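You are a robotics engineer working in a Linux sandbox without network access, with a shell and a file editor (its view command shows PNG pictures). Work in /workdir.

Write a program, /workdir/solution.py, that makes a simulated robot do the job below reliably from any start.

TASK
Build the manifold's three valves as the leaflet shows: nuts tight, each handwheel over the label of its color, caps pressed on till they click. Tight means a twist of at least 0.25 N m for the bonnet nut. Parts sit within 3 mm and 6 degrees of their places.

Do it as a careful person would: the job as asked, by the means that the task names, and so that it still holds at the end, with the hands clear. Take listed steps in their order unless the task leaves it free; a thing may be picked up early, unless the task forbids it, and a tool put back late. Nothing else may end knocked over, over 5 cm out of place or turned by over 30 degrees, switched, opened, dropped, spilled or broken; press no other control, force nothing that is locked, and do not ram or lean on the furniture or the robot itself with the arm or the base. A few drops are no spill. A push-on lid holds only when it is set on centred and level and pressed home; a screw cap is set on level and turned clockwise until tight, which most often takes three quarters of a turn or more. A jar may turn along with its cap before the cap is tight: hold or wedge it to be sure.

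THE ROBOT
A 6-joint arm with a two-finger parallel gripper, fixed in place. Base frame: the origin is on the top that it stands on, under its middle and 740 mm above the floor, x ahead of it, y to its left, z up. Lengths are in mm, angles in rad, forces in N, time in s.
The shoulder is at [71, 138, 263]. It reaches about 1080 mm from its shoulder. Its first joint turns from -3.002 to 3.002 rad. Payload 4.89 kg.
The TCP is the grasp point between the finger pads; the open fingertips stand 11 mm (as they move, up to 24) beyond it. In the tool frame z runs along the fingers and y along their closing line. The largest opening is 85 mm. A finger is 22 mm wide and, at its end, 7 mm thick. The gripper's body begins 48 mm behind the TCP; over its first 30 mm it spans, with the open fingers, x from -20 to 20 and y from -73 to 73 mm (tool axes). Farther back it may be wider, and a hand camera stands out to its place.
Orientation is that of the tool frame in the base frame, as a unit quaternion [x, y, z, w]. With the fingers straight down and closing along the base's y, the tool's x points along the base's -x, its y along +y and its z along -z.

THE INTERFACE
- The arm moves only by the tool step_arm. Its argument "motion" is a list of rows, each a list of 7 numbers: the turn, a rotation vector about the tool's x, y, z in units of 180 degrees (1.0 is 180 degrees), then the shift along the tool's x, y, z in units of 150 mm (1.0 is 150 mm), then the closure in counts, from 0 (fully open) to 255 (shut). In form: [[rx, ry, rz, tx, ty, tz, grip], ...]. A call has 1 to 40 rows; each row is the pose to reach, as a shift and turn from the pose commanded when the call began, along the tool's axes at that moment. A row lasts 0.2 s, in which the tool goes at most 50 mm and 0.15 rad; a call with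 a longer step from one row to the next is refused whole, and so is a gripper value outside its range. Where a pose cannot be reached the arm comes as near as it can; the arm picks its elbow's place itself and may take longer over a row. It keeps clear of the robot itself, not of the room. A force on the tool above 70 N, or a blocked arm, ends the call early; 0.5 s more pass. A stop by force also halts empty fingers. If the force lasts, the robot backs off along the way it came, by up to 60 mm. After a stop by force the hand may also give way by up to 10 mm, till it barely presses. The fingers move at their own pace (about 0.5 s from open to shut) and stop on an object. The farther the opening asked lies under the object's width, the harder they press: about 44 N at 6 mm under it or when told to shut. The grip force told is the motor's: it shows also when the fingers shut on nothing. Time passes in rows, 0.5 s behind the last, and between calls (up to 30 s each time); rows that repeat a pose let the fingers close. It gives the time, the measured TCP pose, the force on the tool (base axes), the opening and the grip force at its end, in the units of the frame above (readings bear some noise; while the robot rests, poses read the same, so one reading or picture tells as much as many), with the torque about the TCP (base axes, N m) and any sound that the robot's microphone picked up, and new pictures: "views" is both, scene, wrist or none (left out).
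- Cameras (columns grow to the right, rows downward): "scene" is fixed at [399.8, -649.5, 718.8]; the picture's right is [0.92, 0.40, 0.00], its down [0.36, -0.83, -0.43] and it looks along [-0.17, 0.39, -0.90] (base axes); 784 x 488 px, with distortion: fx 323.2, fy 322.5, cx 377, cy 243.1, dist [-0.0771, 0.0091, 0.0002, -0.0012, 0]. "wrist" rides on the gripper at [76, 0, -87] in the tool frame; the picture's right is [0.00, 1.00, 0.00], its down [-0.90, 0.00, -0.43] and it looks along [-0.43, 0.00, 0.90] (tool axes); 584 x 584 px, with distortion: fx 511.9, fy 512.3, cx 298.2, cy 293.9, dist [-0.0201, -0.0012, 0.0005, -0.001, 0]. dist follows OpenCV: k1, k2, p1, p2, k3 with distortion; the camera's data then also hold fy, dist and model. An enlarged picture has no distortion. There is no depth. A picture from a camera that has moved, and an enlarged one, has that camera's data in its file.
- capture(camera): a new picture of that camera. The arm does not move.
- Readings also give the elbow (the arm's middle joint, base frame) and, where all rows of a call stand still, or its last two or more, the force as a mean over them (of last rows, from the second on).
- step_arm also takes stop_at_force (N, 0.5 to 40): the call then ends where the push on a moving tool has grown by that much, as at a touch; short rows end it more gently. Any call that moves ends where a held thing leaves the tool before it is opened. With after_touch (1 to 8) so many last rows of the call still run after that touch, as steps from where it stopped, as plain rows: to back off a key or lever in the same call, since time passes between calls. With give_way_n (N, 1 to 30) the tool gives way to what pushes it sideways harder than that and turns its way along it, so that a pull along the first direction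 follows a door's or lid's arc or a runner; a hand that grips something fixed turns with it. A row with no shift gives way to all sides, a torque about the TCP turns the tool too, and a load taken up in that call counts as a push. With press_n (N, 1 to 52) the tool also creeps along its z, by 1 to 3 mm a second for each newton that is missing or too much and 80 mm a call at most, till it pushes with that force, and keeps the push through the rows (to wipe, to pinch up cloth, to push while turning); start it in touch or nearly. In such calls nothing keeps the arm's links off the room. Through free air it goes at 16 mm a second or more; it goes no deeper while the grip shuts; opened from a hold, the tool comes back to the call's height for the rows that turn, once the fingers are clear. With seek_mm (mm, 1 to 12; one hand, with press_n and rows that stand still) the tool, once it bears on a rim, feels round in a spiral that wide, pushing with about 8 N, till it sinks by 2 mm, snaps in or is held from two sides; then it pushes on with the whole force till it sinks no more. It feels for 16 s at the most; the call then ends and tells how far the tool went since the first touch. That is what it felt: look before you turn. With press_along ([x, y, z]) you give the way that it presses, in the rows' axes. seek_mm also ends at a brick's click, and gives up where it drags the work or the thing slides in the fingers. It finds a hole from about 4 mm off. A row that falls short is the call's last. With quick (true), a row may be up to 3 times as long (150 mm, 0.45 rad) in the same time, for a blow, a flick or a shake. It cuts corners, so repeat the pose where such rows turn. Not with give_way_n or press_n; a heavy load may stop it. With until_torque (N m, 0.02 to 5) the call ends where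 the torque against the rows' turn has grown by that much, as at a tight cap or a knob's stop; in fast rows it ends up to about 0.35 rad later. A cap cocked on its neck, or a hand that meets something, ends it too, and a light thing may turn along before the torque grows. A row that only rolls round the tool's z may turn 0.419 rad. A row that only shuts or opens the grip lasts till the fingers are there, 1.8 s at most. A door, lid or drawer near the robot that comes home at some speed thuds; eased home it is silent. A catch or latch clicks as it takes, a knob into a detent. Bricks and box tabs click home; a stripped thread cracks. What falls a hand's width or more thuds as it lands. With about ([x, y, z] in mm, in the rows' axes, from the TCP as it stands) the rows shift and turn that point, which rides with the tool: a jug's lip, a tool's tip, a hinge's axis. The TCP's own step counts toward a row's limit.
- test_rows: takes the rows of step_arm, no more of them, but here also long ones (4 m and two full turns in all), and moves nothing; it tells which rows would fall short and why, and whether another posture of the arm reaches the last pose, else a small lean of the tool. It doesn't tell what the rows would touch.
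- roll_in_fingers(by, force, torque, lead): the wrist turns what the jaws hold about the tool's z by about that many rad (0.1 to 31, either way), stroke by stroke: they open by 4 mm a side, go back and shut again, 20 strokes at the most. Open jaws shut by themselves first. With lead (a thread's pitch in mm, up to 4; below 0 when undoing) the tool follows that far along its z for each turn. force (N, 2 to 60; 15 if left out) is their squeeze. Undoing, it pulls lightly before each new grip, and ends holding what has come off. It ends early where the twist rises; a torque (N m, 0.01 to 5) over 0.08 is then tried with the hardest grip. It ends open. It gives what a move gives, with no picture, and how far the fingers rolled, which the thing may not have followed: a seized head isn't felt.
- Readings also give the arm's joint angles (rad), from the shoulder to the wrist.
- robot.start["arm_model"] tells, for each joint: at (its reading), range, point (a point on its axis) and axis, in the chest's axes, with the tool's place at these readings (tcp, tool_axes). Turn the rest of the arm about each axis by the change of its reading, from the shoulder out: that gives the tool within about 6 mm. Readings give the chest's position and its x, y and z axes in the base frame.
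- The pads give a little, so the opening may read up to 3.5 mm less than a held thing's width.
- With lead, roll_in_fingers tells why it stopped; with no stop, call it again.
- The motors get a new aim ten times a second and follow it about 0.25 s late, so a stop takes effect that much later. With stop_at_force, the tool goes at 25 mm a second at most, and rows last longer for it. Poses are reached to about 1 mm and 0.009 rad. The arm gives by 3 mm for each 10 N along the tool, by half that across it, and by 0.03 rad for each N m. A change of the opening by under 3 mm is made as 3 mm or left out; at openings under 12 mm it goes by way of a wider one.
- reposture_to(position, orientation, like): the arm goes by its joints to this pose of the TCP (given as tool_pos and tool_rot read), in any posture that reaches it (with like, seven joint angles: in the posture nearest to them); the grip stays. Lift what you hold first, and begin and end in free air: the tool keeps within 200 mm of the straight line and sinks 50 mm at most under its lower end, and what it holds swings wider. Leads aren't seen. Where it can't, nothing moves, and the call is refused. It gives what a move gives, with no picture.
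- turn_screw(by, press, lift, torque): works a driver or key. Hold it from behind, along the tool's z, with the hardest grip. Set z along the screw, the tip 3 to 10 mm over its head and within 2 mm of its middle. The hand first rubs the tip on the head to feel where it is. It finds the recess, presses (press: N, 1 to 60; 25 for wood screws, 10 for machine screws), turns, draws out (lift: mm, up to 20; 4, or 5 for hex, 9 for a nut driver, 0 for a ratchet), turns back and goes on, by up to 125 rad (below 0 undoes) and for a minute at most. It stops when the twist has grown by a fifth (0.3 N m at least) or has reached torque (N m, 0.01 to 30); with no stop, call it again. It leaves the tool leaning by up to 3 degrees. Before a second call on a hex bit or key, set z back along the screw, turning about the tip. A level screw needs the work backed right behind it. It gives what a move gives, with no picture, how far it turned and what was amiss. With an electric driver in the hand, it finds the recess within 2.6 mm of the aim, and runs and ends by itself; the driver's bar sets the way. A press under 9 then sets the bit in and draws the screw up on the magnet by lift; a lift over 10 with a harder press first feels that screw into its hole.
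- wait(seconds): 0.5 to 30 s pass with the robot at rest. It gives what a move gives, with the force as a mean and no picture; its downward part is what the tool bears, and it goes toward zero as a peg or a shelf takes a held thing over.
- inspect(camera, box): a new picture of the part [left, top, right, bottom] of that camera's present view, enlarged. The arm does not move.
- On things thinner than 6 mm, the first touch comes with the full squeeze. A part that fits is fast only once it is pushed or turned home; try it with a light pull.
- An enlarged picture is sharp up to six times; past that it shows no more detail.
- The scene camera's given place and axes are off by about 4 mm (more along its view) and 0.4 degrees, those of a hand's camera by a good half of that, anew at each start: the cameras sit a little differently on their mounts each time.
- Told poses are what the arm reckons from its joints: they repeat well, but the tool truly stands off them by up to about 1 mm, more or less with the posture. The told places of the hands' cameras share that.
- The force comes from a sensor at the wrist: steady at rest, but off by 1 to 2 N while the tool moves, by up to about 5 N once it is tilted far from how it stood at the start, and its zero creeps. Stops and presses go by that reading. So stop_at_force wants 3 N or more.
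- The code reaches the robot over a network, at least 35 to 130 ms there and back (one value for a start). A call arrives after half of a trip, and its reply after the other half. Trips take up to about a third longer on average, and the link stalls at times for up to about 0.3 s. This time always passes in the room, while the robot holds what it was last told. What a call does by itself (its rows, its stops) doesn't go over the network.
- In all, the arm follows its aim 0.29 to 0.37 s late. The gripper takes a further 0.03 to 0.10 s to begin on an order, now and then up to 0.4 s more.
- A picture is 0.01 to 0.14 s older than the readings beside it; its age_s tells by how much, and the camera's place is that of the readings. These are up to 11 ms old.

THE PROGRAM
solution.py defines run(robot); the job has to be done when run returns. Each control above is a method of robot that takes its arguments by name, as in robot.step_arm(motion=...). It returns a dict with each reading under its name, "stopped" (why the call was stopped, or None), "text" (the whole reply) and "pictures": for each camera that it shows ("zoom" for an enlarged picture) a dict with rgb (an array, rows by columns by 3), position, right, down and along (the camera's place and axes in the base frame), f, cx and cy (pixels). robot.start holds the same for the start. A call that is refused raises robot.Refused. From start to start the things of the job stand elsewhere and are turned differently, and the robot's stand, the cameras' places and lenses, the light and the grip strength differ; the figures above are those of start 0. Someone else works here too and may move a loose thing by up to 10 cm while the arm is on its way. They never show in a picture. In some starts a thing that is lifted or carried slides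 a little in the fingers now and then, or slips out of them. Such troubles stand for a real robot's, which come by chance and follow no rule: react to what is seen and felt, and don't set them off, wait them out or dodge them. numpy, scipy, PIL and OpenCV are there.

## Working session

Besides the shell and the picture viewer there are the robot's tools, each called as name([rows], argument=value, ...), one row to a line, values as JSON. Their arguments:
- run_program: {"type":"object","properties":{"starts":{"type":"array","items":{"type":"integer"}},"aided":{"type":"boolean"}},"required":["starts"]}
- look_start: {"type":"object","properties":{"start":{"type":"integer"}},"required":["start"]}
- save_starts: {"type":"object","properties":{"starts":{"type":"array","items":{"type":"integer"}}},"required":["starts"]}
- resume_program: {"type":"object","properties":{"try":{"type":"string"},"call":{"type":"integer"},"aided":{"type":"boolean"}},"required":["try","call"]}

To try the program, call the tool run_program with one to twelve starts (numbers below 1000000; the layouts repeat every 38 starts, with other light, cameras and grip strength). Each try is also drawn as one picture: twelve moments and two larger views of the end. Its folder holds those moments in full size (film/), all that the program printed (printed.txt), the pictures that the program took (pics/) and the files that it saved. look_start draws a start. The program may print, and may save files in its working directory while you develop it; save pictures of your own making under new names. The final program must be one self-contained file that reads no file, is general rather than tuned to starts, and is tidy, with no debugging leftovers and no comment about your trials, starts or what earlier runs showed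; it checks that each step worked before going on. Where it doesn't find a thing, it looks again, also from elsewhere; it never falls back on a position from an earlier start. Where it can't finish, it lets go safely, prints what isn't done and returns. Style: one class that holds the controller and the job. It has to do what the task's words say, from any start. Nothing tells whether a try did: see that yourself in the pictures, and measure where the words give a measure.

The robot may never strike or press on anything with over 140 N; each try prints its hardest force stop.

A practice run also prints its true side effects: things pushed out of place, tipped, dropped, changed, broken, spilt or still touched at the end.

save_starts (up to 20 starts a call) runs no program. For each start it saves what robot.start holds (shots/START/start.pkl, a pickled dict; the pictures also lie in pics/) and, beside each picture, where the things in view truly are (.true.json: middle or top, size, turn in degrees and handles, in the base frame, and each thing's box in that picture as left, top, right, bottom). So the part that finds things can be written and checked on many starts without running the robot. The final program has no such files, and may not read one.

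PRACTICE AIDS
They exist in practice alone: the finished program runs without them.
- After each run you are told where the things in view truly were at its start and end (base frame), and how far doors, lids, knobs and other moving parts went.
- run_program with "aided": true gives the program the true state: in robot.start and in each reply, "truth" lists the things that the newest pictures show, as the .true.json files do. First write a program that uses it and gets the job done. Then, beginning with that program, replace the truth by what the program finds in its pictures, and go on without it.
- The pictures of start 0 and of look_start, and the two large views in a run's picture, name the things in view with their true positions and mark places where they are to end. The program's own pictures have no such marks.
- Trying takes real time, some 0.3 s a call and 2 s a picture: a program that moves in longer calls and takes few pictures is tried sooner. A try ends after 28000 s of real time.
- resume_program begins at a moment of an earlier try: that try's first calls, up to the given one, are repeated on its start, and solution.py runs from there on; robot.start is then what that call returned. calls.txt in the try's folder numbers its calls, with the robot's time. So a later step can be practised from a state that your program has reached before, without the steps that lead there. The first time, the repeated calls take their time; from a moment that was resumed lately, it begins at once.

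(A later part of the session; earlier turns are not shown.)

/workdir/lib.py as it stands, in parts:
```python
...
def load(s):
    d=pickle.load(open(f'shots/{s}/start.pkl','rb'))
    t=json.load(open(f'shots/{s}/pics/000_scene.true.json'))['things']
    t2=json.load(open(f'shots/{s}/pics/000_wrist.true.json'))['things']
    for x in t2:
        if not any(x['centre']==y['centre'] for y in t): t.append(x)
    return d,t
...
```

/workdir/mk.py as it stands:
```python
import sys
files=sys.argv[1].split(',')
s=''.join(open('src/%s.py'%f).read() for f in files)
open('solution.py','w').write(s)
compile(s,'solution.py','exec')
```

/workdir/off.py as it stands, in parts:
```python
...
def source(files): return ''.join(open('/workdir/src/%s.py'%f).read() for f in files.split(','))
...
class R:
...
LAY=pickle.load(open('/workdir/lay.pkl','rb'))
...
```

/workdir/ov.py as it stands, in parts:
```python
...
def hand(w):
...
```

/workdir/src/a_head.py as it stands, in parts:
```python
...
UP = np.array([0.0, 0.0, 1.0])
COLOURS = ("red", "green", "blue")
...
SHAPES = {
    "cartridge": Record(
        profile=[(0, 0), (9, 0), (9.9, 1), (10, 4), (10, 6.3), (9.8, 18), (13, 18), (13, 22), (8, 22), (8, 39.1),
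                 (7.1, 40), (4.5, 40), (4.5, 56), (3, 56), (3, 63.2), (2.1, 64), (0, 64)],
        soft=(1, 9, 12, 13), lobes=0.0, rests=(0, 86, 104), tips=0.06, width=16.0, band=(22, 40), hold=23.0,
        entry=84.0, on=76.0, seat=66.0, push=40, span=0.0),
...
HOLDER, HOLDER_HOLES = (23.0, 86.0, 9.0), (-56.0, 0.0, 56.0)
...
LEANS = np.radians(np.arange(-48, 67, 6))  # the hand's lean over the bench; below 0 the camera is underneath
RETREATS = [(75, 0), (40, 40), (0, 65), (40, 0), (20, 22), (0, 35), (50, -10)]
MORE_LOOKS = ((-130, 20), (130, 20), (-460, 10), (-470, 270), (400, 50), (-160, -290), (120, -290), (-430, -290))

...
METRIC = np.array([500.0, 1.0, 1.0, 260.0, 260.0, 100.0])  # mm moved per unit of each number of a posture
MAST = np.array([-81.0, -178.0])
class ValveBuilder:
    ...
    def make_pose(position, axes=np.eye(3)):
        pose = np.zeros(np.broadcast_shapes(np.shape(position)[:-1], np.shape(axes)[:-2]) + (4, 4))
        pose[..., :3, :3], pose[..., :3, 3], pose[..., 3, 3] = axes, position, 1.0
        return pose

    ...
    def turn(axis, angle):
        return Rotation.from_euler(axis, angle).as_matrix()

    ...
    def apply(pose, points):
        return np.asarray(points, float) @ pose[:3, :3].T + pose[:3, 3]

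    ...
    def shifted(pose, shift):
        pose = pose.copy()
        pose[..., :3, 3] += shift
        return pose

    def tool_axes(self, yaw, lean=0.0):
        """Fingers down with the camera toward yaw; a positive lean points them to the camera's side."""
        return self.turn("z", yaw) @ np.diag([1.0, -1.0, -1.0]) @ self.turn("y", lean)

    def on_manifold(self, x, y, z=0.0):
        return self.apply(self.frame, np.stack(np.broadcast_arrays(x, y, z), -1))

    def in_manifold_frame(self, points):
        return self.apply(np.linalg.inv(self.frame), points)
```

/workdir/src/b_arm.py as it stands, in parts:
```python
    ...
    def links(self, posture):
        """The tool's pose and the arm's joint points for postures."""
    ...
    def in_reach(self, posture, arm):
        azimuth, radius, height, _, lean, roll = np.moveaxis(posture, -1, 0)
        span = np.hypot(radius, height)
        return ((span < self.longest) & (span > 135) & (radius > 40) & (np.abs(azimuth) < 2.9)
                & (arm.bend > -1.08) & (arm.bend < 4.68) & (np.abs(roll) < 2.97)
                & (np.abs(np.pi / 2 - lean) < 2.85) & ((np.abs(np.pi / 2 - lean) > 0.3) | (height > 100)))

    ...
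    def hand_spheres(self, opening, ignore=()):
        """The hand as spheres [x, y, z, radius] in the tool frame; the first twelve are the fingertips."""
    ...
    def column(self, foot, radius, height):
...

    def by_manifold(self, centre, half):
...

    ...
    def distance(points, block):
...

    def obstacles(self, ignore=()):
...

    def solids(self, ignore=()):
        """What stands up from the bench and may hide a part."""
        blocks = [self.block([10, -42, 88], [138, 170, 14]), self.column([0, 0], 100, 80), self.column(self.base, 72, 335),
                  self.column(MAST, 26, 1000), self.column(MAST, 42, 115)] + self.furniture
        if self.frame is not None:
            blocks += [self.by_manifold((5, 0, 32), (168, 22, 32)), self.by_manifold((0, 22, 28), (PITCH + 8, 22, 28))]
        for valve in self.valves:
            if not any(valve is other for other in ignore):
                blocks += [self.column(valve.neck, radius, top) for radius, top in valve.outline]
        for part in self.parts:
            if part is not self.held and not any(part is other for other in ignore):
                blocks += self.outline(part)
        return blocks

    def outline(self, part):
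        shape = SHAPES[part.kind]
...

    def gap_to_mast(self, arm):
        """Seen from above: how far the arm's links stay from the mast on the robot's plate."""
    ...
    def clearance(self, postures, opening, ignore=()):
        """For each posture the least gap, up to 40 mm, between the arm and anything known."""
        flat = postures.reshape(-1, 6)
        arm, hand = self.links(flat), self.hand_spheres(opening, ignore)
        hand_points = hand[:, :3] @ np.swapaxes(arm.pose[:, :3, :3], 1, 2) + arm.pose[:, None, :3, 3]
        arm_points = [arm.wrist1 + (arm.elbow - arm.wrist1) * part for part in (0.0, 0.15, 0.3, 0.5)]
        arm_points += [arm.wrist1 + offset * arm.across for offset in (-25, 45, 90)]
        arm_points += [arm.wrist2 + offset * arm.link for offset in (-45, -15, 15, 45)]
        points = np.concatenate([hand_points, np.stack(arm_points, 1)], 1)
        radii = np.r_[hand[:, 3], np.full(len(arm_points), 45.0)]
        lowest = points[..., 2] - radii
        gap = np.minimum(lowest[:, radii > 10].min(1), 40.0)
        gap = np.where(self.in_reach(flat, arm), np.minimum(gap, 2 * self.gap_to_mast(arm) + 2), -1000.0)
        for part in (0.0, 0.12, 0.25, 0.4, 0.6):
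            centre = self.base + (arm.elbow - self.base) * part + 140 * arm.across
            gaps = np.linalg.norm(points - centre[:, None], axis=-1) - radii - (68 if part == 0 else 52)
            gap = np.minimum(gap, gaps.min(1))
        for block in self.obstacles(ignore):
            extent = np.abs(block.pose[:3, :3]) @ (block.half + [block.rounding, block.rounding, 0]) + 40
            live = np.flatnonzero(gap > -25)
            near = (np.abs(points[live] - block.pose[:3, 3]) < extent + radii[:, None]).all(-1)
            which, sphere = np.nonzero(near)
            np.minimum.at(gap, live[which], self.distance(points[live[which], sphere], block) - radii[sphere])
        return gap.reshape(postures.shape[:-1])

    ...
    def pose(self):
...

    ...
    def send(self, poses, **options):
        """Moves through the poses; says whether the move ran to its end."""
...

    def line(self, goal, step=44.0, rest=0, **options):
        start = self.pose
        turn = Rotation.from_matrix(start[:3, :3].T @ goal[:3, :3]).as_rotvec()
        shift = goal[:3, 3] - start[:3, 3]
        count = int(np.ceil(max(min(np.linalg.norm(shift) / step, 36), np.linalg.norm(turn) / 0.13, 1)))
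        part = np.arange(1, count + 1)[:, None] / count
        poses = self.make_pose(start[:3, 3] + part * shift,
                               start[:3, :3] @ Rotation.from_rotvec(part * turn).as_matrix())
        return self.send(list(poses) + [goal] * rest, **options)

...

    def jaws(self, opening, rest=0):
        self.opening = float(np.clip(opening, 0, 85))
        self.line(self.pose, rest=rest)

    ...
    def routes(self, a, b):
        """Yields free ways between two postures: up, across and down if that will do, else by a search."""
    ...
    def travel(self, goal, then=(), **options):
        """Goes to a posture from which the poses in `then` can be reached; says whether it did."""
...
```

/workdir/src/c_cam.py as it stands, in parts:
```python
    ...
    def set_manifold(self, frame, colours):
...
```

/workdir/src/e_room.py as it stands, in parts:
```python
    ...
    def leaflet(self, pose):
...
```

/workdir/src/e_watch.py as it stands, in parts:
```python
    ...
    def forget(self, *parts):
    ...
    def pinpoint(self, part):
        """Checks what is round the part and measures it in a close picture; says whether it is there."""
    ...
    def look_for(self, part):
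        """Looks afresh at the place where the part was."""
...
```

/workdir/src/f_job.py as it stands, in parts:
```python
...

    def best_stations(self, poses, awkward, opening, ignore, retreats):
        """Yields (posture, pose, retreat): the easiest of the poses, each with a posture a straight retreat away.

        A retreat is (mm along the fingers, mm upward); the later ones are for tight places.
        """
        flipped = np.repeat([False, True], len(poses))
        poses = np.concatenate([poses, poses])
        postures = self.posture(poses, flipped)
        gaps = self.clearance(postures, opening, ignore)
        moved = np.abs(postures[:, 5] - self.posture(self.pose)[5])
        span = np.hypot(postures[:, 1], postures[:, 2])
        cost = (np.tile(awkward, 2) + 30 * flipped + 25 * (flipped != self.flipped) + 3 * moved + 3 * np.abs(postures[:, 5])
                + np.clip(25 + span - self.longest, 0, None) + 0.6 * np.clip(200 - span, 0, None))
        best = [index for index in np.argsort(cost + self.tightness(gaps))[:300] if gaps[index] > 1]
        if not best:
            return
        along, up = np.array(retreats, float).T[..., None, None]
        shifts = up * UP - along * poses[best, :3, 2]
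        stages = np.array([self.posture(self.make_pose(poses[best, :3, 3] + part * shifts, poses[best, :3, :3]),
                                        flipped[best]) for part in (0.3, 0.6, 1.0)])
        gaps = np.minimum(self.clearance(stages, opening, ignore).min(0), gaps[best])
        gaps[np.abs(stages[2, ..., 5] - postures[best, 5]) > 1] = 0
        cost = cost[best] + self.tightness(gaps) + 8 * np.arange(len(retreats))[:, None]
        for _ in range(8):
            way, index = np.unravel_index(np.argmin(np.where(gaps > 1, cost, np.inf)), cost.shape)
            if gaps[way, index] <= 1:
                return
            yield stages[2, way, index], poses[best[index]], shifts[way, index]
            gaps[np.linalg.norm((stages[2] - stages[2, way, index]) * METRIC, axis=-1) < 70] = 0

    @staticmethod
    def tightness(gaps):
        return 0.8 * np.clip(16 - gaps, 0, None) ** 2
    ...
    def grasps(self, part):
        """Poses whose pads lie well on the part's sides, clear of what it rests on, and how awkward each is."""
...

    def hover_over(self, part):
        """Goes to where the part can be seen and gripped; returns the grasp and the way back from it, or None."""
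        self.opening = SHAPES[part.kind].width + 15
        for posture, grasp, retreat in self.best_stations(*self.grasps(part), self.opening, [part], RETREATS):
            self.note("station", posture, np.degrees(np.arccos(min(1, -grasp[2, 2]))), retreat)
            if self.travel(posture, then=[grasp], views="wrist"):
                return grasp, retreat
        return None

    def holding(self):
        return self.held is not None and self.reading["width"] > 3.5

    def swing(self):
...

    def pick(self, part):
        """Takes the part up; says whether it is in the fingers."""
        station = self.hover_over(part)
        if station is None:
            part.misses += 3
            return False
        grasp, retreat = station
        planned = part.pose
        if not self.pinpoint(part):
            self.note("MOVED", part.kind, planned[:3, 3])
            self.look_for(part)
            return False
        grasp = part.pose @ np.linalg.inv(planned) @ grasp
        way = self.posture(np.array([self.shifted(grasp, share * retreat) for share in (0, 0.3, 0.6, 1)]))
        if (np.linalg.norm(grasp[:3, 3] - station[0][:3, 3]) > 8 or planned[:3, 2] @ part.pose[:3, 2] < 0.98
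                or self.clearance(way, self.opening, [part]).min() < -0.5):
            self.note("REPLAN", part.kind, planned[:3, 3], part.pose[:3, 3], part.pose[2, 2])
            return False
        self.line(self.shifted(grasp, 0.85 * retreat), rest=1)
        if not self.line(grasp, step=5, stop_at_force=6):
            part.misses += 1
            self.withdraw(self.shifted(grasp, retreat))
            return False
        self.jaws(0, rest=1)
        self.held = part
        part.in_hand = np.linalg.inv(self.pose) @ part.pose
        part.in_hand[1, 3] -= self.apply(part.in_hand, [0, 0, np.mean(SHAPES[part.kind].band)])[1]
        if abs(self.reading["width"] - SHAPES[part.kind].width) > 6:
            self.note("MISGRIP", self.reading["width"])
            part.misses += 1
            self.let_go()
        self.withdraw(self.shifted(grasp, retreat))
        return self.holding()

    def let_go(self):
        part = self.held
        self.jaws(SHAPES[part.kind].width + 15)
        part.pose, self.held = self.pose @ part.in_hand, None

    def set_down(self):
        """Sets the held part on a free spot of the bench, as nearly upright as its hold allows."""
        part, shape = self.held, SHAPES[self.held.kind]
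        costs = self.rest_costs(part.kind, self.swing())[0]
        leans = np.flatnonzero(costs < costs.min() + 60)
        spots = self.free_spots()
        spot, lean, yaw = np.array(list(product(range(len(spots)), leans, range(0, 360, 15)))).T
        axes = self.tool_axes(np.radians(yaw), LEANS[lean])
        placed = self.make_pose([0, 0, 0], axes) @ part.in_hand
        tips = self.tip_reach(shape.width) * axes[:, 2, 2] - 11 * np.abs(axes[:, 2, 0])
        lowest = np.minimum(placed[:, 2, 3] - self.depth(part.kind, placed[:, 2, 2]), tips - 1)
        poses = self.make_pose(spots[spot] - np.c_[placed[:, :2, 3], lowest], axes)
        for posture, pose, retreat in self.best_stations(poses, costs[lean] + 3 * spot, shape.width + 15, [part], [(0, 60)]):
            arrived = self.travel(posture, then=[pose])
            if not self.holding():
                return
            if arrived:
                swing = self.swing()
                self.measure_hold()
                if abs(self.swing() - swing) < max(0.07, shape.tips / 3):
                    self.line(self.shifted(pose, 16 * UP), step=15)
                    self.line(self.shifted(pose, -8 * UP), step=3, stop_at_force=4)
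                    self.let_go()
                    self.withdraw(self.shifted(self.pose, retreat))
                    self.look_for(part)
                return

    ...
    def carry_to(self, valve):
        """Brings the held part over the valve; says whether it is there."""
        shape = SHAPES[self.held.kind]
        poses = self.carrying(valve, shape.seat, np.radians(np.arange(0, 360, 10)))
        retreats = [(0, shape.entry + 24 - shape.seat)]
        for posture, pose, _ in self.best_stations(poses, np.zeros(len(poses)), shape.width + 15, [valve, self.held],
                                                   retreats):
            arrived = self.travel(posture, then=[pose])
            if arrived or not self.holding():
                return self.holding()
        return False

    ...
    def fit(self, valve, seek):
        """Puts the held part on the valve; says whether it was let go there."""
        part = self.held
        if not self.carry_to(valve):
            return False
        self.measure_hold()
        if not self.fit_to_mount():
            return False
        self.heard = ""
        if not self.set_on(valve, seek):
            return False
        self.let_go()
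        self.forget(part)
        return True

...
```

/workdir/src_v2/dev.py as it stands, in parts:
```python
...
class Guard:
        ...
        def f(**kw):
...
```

```bash
cd /workdir && grep -c between_pads src/e_parts.py && cat > t2.py <<'EOF'
from off import *
import time
exec(source('a_head,b_arm,c_cam,d_fit,e_room,e_parts,e_watch,f_job'))
KIND={'valve cartridge':'cartridge','bonnet nut':'nut','chrome cover':'cover','stem cap':'cap'}
class O(ValveBuilder):
    def note(s,*a): pass
def setup(s):
    d,T=load(s); r=R(); r.start=d; b=O(r)
    c,yaw,_=LAY[s]; f=b.make_pose([c[0],c[1],0],b.turn('z',yaw)); f[:3,3]=b.apply(f,[0,44,0])
    b.set_manifold(f,COLOURS); leaf=b.make_pose(b.on_manifold(0,268,0),f[:3,:3])
    for t in T:
        n=t['name']; k='wheel' if 'handwheel' in n else KIND.get(n)
        if k: b.parts.append(Record(kind=k,colour=n.split()[0] if k=='wheel' else None,pose=b.make_pose([*t['centre'][:2],0.0]),misses=0))
        if n=='leaflet' and abs(b.in_manifold_frame(t['centre'])[0])<250: leaf=b.make_pose([*t['centre'][:2],0],b.turn('z',np.radians(t['yaw'])))
    b.furniture=b.leaflet(leaf)+b.leaflet(b.make_pose(b.on_manifold(688,269,0),f[:3,:3]))+[b.column(b.on_manifold(466,35),91,40)]
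    b.floors=[b.by_manifold((0,0,7),(160,62,7)),b.by_manifold((-215,40,9),HOLDER)]
    b.limits=[b.by_manifold((1100,0,80),(500,300,80)),b.by_manifold((0,888,500),(1500,500,500)),b.by_manifold((0,874,830),(1500,500,500)),b.by_manifold((-1105,0,500),(500,1500,500))]
    P=b.make_pose([*b.valves[1].neck[:2],176],b.tool_axes(np.arctan2(f[1,3],f[0,3])+np.pi))
    b.reading=dict(b.reading,tool_pos=P[:3,3],tool_rot=Rotation.from_matrix(P[:3,:3]).as_quat())
    return b
def plan(b,p):
    b.opening=SHAPES[p.kind].width+15
    n=0
    for posture,grasp,retreat in b.best_stations(*b.grasps(p),b.opening,[p],RETREATS):
        n+=1
        for c in b.routes(b.posture(b.pose),posture): return posture,grasp,retreat,n
    return None,None,None,n
if __name__=='__main__':
  for s in map(int,sys.argv[1:]):
    b=setup(s); out=[]; t=time.time(); N=len(b.parts)
    for k in SHAPES:
      for p in sorted([p for p in b.parts if p.kind==k],key=lambda p:np.linalg.norm(p.pose[:3,3]-b.frame[:3,3])):
        m=b.in_manifold_frame(p.pose[:3,3])[:2].round().astype(int).tolist()
        if m[0]>100 or m[1]>100:
            po,g,r,n=plan(b,p)
            if po is None: out.append(f'**{p.kind}{m} NONE{n}**')
            else:
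                lean=np.degrees(np.arccos(min(1,-g[2,2]))); gap=b.clearance(b.posture(np.array([b.shifted(g,x*r) for x in(0,.5,1)]),po[4]>np.pi/2),b.opening,[p]).min()
                if gap<6 or n>1: out.append(f'{p.kind}{m} lean{lean:.0f} gap{gap:.0f} n{n}')
        b.forget(p)
      for v in b.valves: v.outline.append((SHAPES[k].radius,SHAPES[k].seat+SHAPES[k].height))
    print(s,N,'mast',b.in_manifold_frame([*MAST,0])[:2].round().astype(int).tolist(),'; '.join(out),flush=True)
EOF
(timeout 550 python3 t2.py $(seq 0 13) > /tmp/o1 2>&1 & timeout 550 python3 t2.py $(seq 14 25) 27 > /tmp/o2 2>&1; wait); cat /tmp/o1 /tmp/o2
```

```text
2
0 15 mast [451, -60] 
1 15 mast [458, -61] 
2 14 mast [505, -118] 
3 15 mast [402, -75] 
4 15 mast [448, -68] 
5 15 mast [452, -73] 
6 15 mast [406, -121] wheel[251, 227] lean54 gap4 n1
7 14 mast [452, -111] 
8 15 mast [504, -110] 
9 15 mast [457, -68] 
10 15 mast [760, -386] 
11 15 mast [405, -116] 
12 15 mast [503, -116] wheel[278, 259] lean48 gap2 n1
13 15 mast [509, -116] 
14 15 mast [553, -120] 
15 15 mast [404, -61] wheel[284, 300] lean48 gap1 n1
16 15 mast [553, -120] 
17 15 mast [397, -58] **cover[251, 247] NONE0**
18 15 mast [360, -108] 
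19 15 mast [375, -21] wheel[210, 44] lean24 gap5 n1
20 15 mast [457, -70] 
21 15 mast [348, -128] cover[208, 41] lean36 gap14 n2; wheel[303, 235] lean48 gap2 n1
22 15 mast [453, -64] 
23 15 mast [507, -115] 
24 15 mast [455, -66] 
25 15 mast [460, -125] 
27 15 mast [760, -386] 
```

```bash
cd /workdir && cat > t15.py <<'EOF'
from t2 import *
for s,kind,m in ((17,'cover',(251,247)),(15,'wheel',(284,300)),(12,'wheel',(278,259)),(21,'wheel',(303,235))):
    b=setup(s); p=min(b.parts,key=lambda p:np.linalg.norm(b.in_manifold_frame(p.pose[:3,3])[:2]-m))
    b.parts=[q for q in b.parts if q is p or list(SHAPES).index(q.kind)>list(SHAPES).index(kind)]
    print(s,'base',b.in_manifold_frame(b.base).round(),'arm',round(b.upper_arm),round(b.forearm),round(b.side_offset),round(b.wrist_link),round(b.hand_length))
    poses,awk=b.grasps(p); op=SHAPES[kind].width+15
    for fl in (False,True):
        po=b.posture(poses,fl); arm=b.links(po); gm=b.gap_to_mast(arm); ok=b.in_reach(po,arm)
        b.gap_to_mast=lambda a:np.full(a.bend.shape,99.); g=b.clearance(po,op,[p]); del b.gap_to_mast
        q=np.minimum(gm,g)
        for i in np.argsort(-q)[:2]:
            z=poses[i][:3,2]@b.frame[:3,:3]
            print('  flip',fl,'mast %.0f other %.0f'%(gm[i],g[i]),'lean %.0f dir %.0f'%(np.degrees(np.arccos(-z[2])),np.degrees(np.arctan2(z[1],z[0]))),'cam up' if poses[i][2,0]>0 else 'cam down',po[i].round(2),'w1',b.in_manifold_frame(arm.wrist1[i]).round())
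        i=np.argmax(np.where(g>2,gm,-999)); j=np.argmax(np.where(gm>0,g,-999)); print('   best mast with other>2: %.0f; best other with mast>0: %.0f'%(gm[i],g[j]))
EOF
python3 t15.py; grep -h -o "row [0-9]* would fall short[^|]*" runs/0{18,27}*/log.txt | cut -c1-220 | sed 's/[0-9]\+/N/g' | sort | uniq -c | sort -rn | head -5
```

```text
17 base [ 423. -283.  263.] arm 425 392 134 100 242
  flip False mast 1 other -3 lean 42 dir 125 cam down [  -2.51  292.58 -112.08    0.58    0.48   -0.62] w1 [467.   6. 151.]
  flip False mast 1 other -3 lean 42 dir 125 cam up [  -2.51  292.58 -112.08    0.58    0.48    2.52] w1 [467.   6. 151.]
   best mast with other>2: -8; best other with mast>0: -3
  flip True mast -6 other -2 lean 42 dir 150 cam down [ -2.6  523.42 -33.47  -2.9    2.44   1.94] w1 [551. 224. 230.]
  flip True mast -6 other -2 lean 42 dir 150 cam up [ -2.6  523.42 -33.47  -2.9    2.44  -1.2 ] w1 [551. 224. 230.]
   best mast with other>2: -11; best other with mast>0: -12
15 base [ 432. -286.  263.] arm 425 392 134 100 242
  flip False mast 27 other 13 lean 48 dir 75 cam up [-2.2200e+00  3.5864e+02 -1.4796e+02  8.0000e-01 -3.0000e-01 -2.8600e+00] w1 [379.  68. 115.]
  flip False mast 11 other 12 lean 48 dir 120 cam up [  -2.56  328.85 -140.43    0.69    0.51    2.61] w1 [496.  36. 122.]
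   best mast with other>2: 47; best other with mast>0: 27
  flip True mast -6 other -0 lean 66 dir 70 cam up [-2.1200e+00  4.5473e+02 -5.5300e+01 -2.0600e+00  3.6700e+00  2.6000e-01] w1 [324. 155. 208.]
  flip True mast -7 other -6 lean 54 dir 65 cam up [-2.1300e+00  5.0976e+02 -2.3910e+01 -2.3200e+00  3.6700e+00  4.3000e-01] w1 [312. 209. 239.]
   best mast with other>2: -14; best other with mast>0: -10
12 base [ 530. -341.  263.] arm 425 392 134 100 242
  flip False mast 12 other 12 lean 42 dir 110 cam down [-2.2300e+00  3.8900e+02 -1.2414e+02  7.2000e-01  1.5000e-01 -1.6000e-01] w1 [478.  44. 139.]
  flip False mast 9 other 15 lean 42 dir 115 cam down [-2.2600e+00  3.8785e+02 -1.2288e+02  7.0000e-01  2.2000e-01 -2.5000e-01] w1 [490.  45. 140.]
   best mast with other>2: 20; best other with mast>0: 19
  flip True mast 44 other 2 lean 30 dir 65 cam down [ -2.04 651.61  10.84  -2.74   3.49  -2.46] w1 [324. 277. 274.]
  flip True mast 44 other 2 lean 30 dir 65 cam up [ -2.04 651.61  10.84  -2.74   3.49   0.68] w1 [324. 277. 274.]
   best mast with other>2: 44; best other with mast>0: 2
21 base [ 376. -354.  263.] arm 425 392 134 100 242
  flip False mast 12 other 15 lean 42 dir 95 cam up [-2.5500e+00  3.2858e+02 -1.2356e+02  7.1000e-01  1.9000e-01  2.9300e+00] w1 [436. -31. 140.]
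  flip False mast 12 other 15 lean 42 dir 95 cam down [-2.5500e+00  3.2858e+02 -1.2356e+02  7.1000e-01  1.9000e-01 -2.1000e-01] w1 [436. -31. 140.]
   best mast with other>2: 12; best other with mast>0: 16
  flip True mast 8 other 13 lean 18 dir 130 cam down [ -2.57 615.21  11.81  -2.94   2.9    2.26] w1 [501. 249. 275.]
  flip True mast 8 other 13 lean 18 dir 130 cam up [ -2.57 615.21  11.81  -2.94   2.9   -0.89] w1 [501. 249. 275.]
   best mast with other>2: 11; best other with mast>0: 30
```

```bash
cd /workdir && cat > t15.py <<'EOF'
from t2 import *
def why(b,po,op,p):
    arm=b.links(po[None]); hand=b.hand_spheres(op,[p]); P=b.apply(arm.pose[0],hand[:,:3])
    A=[arm.wrist1+(arm.elbow-arm.wrist1)*x for x in(0,.15,.3,.5)]+[arm.wrist1+o*arm.across for o in(-25,45,90)]+[arm.wrist2+o*arm.link for o in(-45,-15,15,45)]
    pts=np.vstack([P]+A); R=np.r_[hand[:,3],[45]*len(A)]; names=[str(h.round().astype(int).tolist()) for h in hand]+['fore']*4+['w1']*3+['w2']*4
    o=[]
    for bl in b.obstacles([p]):
        d=b.distance(pts,bl)-R; o.append((d.min(),names[d.argmin()],b.in_manifold_frame(bl.pose[:3,3]).round().astype(int).tolist()))
    o.append((np.min((pts[:,2]-R)[R>10]),'floor',''))
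    return ' '.join('%.0f %s %s'%x for x in sorted(o)[:2])+' mast %.0f reach %d'%(b.gap_to_mast(arm)[0],b.in_reach(po[None],arm)[0])
if __name__=='__main__':
  for s,kind,m in ((17,'cover',(251,247)),(15,'wheel',(284,300)),(12,'wheel',(278,259)),(21,'wheel',(303,235))):
    b=setup(s); p=min(b.parts,key=lambda p:np.linalg.norm(b.in_manifold_frame(p.pose[:3,3])[:2]-m))
    b.parts=[q for q in b.parts if q is p or list(SHAPES).index(q.kind)>list(SHAPES).index(kind)]
    poses,awk=b.grasps(p); op=SHAPES[kind].width+15
    po=b.posture(poses,False); g=b.clearance(po,op,[p]); i=np.argmax(g)
    print(s,po[i].round(2).tolist(),why(b,po[i],op,p))
    for a,u in ((40,0),(0,35),(20,22),(0,65)):
        q=b.posture(b.shifted(poses[i],u*UP-a*poses[i][:3,2]),False); print('    ',a,u,why(b,q,op,p))
EOF
python3 t15.py
```

```text
17 [-2.51, 292.58, -112.08, 0.58, 0.48, -0.62] -3 w2 [397, -58, 58] -2 [-6, 48, -34, 15] [0, 246, 134] mast 1 reach 1
     40 0 -18 w1 [397, -58, 500] 4 w2 [397, -58, 58] mast -27 reach 1
     0 35 3 [-4, 40, -6, 8] [0, 246, 134] 4 w1 [397, -58, 500] mast -35 reach 1
     20 22 -6 w1 [397, -58, 500] 10 [-4, 40, -6, 8] [0, 246, 134] mast -36 reach 1
     0 65 3 [-4, 40, -6, 8] [0, 246, 134] 4 w1 [397, -58, 500] mast -69 reach 1
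15 [-2.23, 367.65, -121.91, 0.7, -0.25, -2.85] 14 [0, 0, -120, 42] [-4, 250, 134] 32 floor  mast 8 reach 1
     40 0 -16 [0, -52, -66, 21] [-4, 250, 134] 27 fore [404, -61, 500] mast -14 reach 1
     0 35 1 [0, -52, -66, 21] [-4, 250, 134] 37 fore [404, -61, 500] mast -18 reach 1
     20 22 -10 [0, -52, -66, 21] [-4, 250, 134] 30 fore [404, -61, 500] mast -19 reach 1
     0 65 -8 [0, -52, -66, 21] [-4, 250, 134] 23 fore [404, -61, 500] mast -40 reach 1
12 [-2.26, 387.85, -122.88, 0.7, 0.22, -0.25] 15 [-6, 51, -35, 15] [0, 246, 134] 16 floor  mast 9 reach 1
     40 0 30 w1 [1100, 0, 80] 31 [-6, 51, -35, 15] [0, 246, 134] mast -18 reach 1
     0 35 15 [-6, 51, -35, 15] [0, 246, 134] 41 w1 [1100, 0, 80] mast -16 reach 1
     20 22 23 [-6, 51, -35, 15] [0, 246, 134] 37 w1 [1100, 0, 80] mast -21 reach 1
     0 65 19 [-6, 51, -35, 15] [0, 246, 134] 36 fore [503, -116, 500] mast -39 reach 1
21 [-2.48, 334.84, -125.0, 0.73, 0.02, -0.02] 16 floor  16 [0, 52, -66, 21] [0, 246, 134] mast 9 reach 1
     40 0 14 w2 [348, -128, 58] 17 w1 [348, -128, 500] mast -17 reach 1
     0 35 22 [6, 51, -35, 15] [0, 246, 134] 33 w2 [348, -128, 58] mast -21 reach 1
     20 22 24 [-6, 51, -35, 15] [0, 246, 134] 25 w2 [348, -128, 58] mast -24 reach 1
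     0 65 26 [-6, 51, -35, 15] [0, 246, 134] 27 fore [348, -128, 500] mast -50 reach 1
```

```bash
cd /workdir && python3 - <<'EOF'
def sub(fn,a,b,cnt=1):
    s=open(fn).read(); assert a in s,(fn,a); open(fn,'w').write(s.replace(a,b,cnt))
sub('src/a_head.py','''RETREATS = [(75, 0), (40, 40), (0, 65), (40, 0), (20, 22), (0, 35), (50, -10)]
''','''
# Ways back from a grasp: (along the fingers, upward, turn about the vertical, turn about the closing line).
STRAIGHT_BACK = [(75, 0, 0, 0), (40, 40, 0, 0), (0, 65, 0, 0), (40, 0, 0, 0), (20, 22, 0, 0), (0, 35, 0, 0)]
TURNING_BACK = [(*shift, yaw, lean) for shift in ((0, 30), (22, 14), (-12, 38))
                for yaw in (-0.25, -0.12, 0, 0.12, 0.25) for lean in (-0.18, 0, 0.18)]
''')
sub('src/a_head.py','''        self.heard = ""
''','''        self.heard = ""
        self.leeway = 0.0  # taken off the margins to the robot's own body, which its controller guards anyway
''')
f='src/b_arm.py'
sub(f,'''self.column(MAST, 26, 1000), self.column(MAST, 42, 115)] + self.furniture''','''self.column(MAST, 26 - self.leeway, 1000), self.column(MAST, 42 - self.leeway, 115)] + self.furniture''')
sub(f,'2 * self.gap_to_mast(arm) + 2)','2 * (self.gap_to_mast(arm) + self.leeway) + 2)')
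s=open(f).read()
i,j=s.index('    def line('),s.index('    def jaws(')
s=s[:i]+'''    def between(self, start, goal, shares):
        shares = np.reshape(shares, (-1, 1))
        turn = Rotation.from_matrix(start[:3, :3].T @ goal[:3, :3]).as_rotvec()
        return list(self.make_pose(start[:3, 3] + shares * (goal - start)[:3, 3],
                                   start[:3, :3] @ Rotation.from_rotvec(shares * turn).as_matrix()))

    def line(self, goal, step=44.0, rest=0, **options):
        length = np.linalg.norm((goal - self.pose)[:3, 3])
        turn = Rotation.from_matrix(self.pose[:3, :3].T @ goal[:3, :3]).magnitude()
        count = int(np.ceil(max(min(length / step, 36), turn / 0.13, 1)))
        return self.send(self.between(self.pose, goal, np.arange(1, count + 1) / count) + [goal] * rest, **options)

    def nudge(self, shift, **options):
        return self.line(self.shifted(self.pose, shift), **options)

    def withdraw(self, goal):
        """Leaves whatever the hand is at in a straight line, gently at first."""
        for _ in range(3):
            length = np.linalg.norm((goal - self.pose)[:3, 3])
            steps = np.r_[1.5, 3, 6, 11, 18, np.arange(26, length, 12)]
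            if length < 3 or self.send(self.between(self.pose, goal, np.r_[steps[steps < length] / length, 1])):
                return

'''+s[j:]
open(f,'w').write(s)
f='src/f_job.py'
s=open(f).read()
i,j=s.index('    def best_stations('),s.index('    @staticmethod\n    def tightness')
s=s[:i]+'''    def backed(self, poses, ways):
        """Each pose after each way back from it; the turns are about the middle of the pads."""
        along, up, yaw, lean = np.array(ways, float).T
        axes = self.turn("z", yaw)[:, None] @ poses[:, :3, :3] @ self.turn("y", lean)[:, None]
        pads = poses[:, :3, 3] + (12 - along[:, None, None]) * poses[:, :3, 2] + up[:, None, None] * UP
        return self.make_pose(pads - 12 * axes[..., 2], axes)

    def best_stations(self, poses, awkward, opening, ignore, *way_sets):
        """Yields (posture, pose, station): the easiest of the poses, each with a free station a short way back from it.

        A later set of ways back is only tried where the earlier ones leave little room.
        """
        flipped = np.repeat([False, True], len(poses))
        poses = np.concatenate([poses, poses])
        postures = self.posture(poses, flipped)
        gaps = self.clearance(postures, opening, ignore)
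        moved = np.abs(postures[:, 5] - self.posture(self.pose)[5])
        span = np.hypot(postures[:, 1], postures[:, 2])
        cost = (np.tile(awkward, 2) + 30 * flipped + 25 * (flipped != self.flipped) + 3 * moved + 3 * np.abs(postures[:, 5])
                + np.clip(25 + span - self.longest, 0, None) + 0.6 * np.clip(200 - span, 0, None))
        best = [index for index in np.argsort(cost + self.tightness(gaps))[:300] if gaps[index] > 1]
        if not best:
            return
        poses, postures, flipped, cost, gaps = (values[best] for values in (poses, postures, flipped, cost, gaps))
        ways, room = [], np.empty((0, len(best)))
        for way_set in way_sets:
            if not (room > 9).any():
                stages = self.posture(np.array([self.backed(poses, share * np.array(way_set)) for share in (0.3, 0.6, 1)]), flipped)
                smooth = np.abs(stages[2, ..., 5] - postures[:, 5]) < 1
                ways += way_set
                room = np.vstack([room, np.minimum(self.clearance(stages, opening, ignore).min(0), gaps) * smooth])
        stations = self.backed(poses, ways)
        stands = self.posture(stations, flipped)
        cost = cost + self.tightness(room) + 8 * np.minimum(np.arange(len(ways)), 6)[:, None]
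        for _ in range(8):
            way, index = np.unravel_index(np.argmin(np.where(room > 1, cost, np.inf)), cost.shape)
            if room[way, index] <= 1:
                return
            yield stands[way, index], poses[index], stations[way, index]
            room[np.linalg.norm((stands - stands[way, index]) * METRIC, axis=-1) < 60] = 0

'''+s[j:]
i,j=s.index('    def hover_over('),s.index('    def holding(')
s=s[:i]+'''    def hover_over(self, part):
        """Goes to where the part can be seen and gripped; returns the grasp and the station back from it, or None."""
        poses, awkward = self.grasps(part)
        for self.leeway, spare in ((0.0, 15), (6.0, 10), (12.0, 8)):
            self.opening = SHAPES[part.kind].width + spare
            for posture, grasp, station in self.best_stations(poses, awkward, self.opening, [part], STRAIGHT_BACK, TURNING_BACK):
                self.note("station", self.leeway, posture, np.degrees(np.arccos(min(1, -grasp[2, 2]))), (station - grasp)[:3, 3])
                if self.travel(posture, then=[grasp], views="wrist"):
                    return grasp, station
        return None

'''+s[j:]
i,j=s.index('    def pick('),s.index('    def let_go(')
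s=s[:i]+'''    def pick(self, part):
        """Takes the part up if it lies as planned for; else its record is brought up to date for another go."""
        plan, planned = self.hover_over(part), part.pose
        if plan is None:
            self.note("NOWAY", part.kind, planned[:3, 3])
            part.misses += 3
            return
        if not self.pinpoint(part):
            self.note("MOVED", part.kind, planned[:3, 3])
            self.look_for(part)
            return
        grasp, station = part.pose @ np.linalg.inv(planned) @ np.array(plan)
        way = self.between(grasp, station, (0, 0.3, 0.6, 0.85))
        if (np.linalg.norm((grasp - plan[0])[:3, 3]) > 8 or planned[:3, 2] @ part.pose[:3, 2] < 0.98
                or self.clearance(self.posture(np.array(way)), self.opening, [part]).min() < -1):
            self.note("REPLAN", part.kind, planned[:3, 3], part.pose[:3, 3], part.pose[2, 2])
            return
        self.line(way[-1], rest=1)
        if self.line(grasp, step=5, stop_at_force=6):
            opening = self.opening
            self.jaws(0, rest=1)
            if abs(self.reading["width"] - SHAPES[part.kind].width) < 6:
                self.held = part
                part.in_hand = np.linalg.inv(self.pose) @ part.pose
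                part.in_hand[1, 3] -= self.apply(part.in_hand, [0, 0, np.mean(SHAPES[part.kind].band)])[1]
            else:
                self.note("MISGRIP", self.reading["width"])
                self.jaws(opening)
        else:
            self.note("BLOCKED")
        part.misses += self.held is None
        self.withdraw(station)

'''+s[j:]
s=s.replace('for posture, pose, retreat in self.best_stations(poses, costs[lean] + 3 * spot, shape.width + 15, [part], [(0, 60)]):','for posture, pose, station in self.best_stations(poses, costs[lean] + 3 * spot, shape.width + 15, [part], [(0, 60, 0, 0)]):')
s=s.replace('self.withdraw(self.shifted(self.pose, retreat))','self.withdraw(station)')
s=s.replace('retreats = [(0, shape.entry + 24 - shape.seat)]','retreats = [(0, shape.entry + 24 - shape.seat, 0, 0)]')
open(f,'w').write(s)
s=open('t2.py').read()
i,j=s.index('def plan('),s.index("if __name__")
s=s[:i]+'''def plan(b,p):
    n=0; G=b.grasps(p)
    for b.leeway,spare in ((0.,15),(6.,10),(12.,8)):
      b.opening=SHAPES[p.kind].width+spare
      for posture,grasp,st in b.best_stations(*G,b.opening,[p],STRAIGHT_BACK,TURNING_BACK):
        n+=1
        for c in b.routes(b.posture(b.pose),posture): return posture,grasp,st,n
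    return None,None,None,n
'''+s[j:]
s=s.replace('np.array([b.shifted(g,x*r) for x in(0,.5,1)])','np.array(b.between(g,r,(0,.5,1)))').replace("if gap<6 or n>1:","if gap<8 or n>1 or b.leeway:").replace("n{n}')\n","n{n} lee{b.leeway}')\n")
open('t2.py','w').write(s)
EOF
(timeout 550 python3 t2.py 6 12 15 19 > /tmp/o1 2>&1 & timeout 550 python3 t2.py 17 21 18 > /tmp/o2 2>&1; wait); cat /tmp/o1 /tmp/o2
```

```text
6 15 mast [406, -121] wheel[251, 227] lean48 gap5 n1 lee0.0
12 15 mast [503, -116] 
15 15 mast [404, -61] 
19 15 mast [375, -21] wheel[210, 44] lean24 gap5 n1 lee0.0
17 15 mast [397, -58] cover[251, 247] lean42 gap7 n1 lee12.0
21 15 mast [348, -128] cover[208, 41] lean36 gap14 n2 lee0.0; cover[209, -50] lean24 gap8 n1 lee0.0
18 15 mast [360, -108] 
```

```bash
cd /workdir && ls && wc -l src/* && cat m.sh && sh m.sh && wc -l solution.py
```

```text
base.py
cal.py
fit.pkl
lay.pkl
lay.py
lay2.py
lg.sh
lib.py
m.sh
m1.py
meas.py
mk.py
off.py
ov.py
pics
probe.py
runs
sh.py
sheet.py
shots
solution.py
src
src_v1
src_v2
start0
summ.py
t1.py
t10.py
t11.py
t12.py
t13.py
t14.py
t15.py
t2.py
t3.py
t4.py
t5.py
t6.py
t7.py
t8.py
t9.py
  132 src/a_head.py
  355 src/b_arm.py
  169 src/c_cam.py
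  120 src/d_fit.py
   23 src/dev.py
   36 src/dev_aided.py
  203 src/e_parts.py
  105 src/e_room.py
  110 src/e_watch.py
  374 src/f_job.py
    7 src/r_aided.py
    5 src/r_collect.py
   30 src/r_flip.py
   24 src/r_probe.py
    7 src/r_un.py
   10 src/r_x.py
 1710 total
python3 mk.py a_head,b_arm,c_cam,d_fit,e_room,e_parts,e_watch,f_job,dev,${1:-r_un}
1598 solution.py
```

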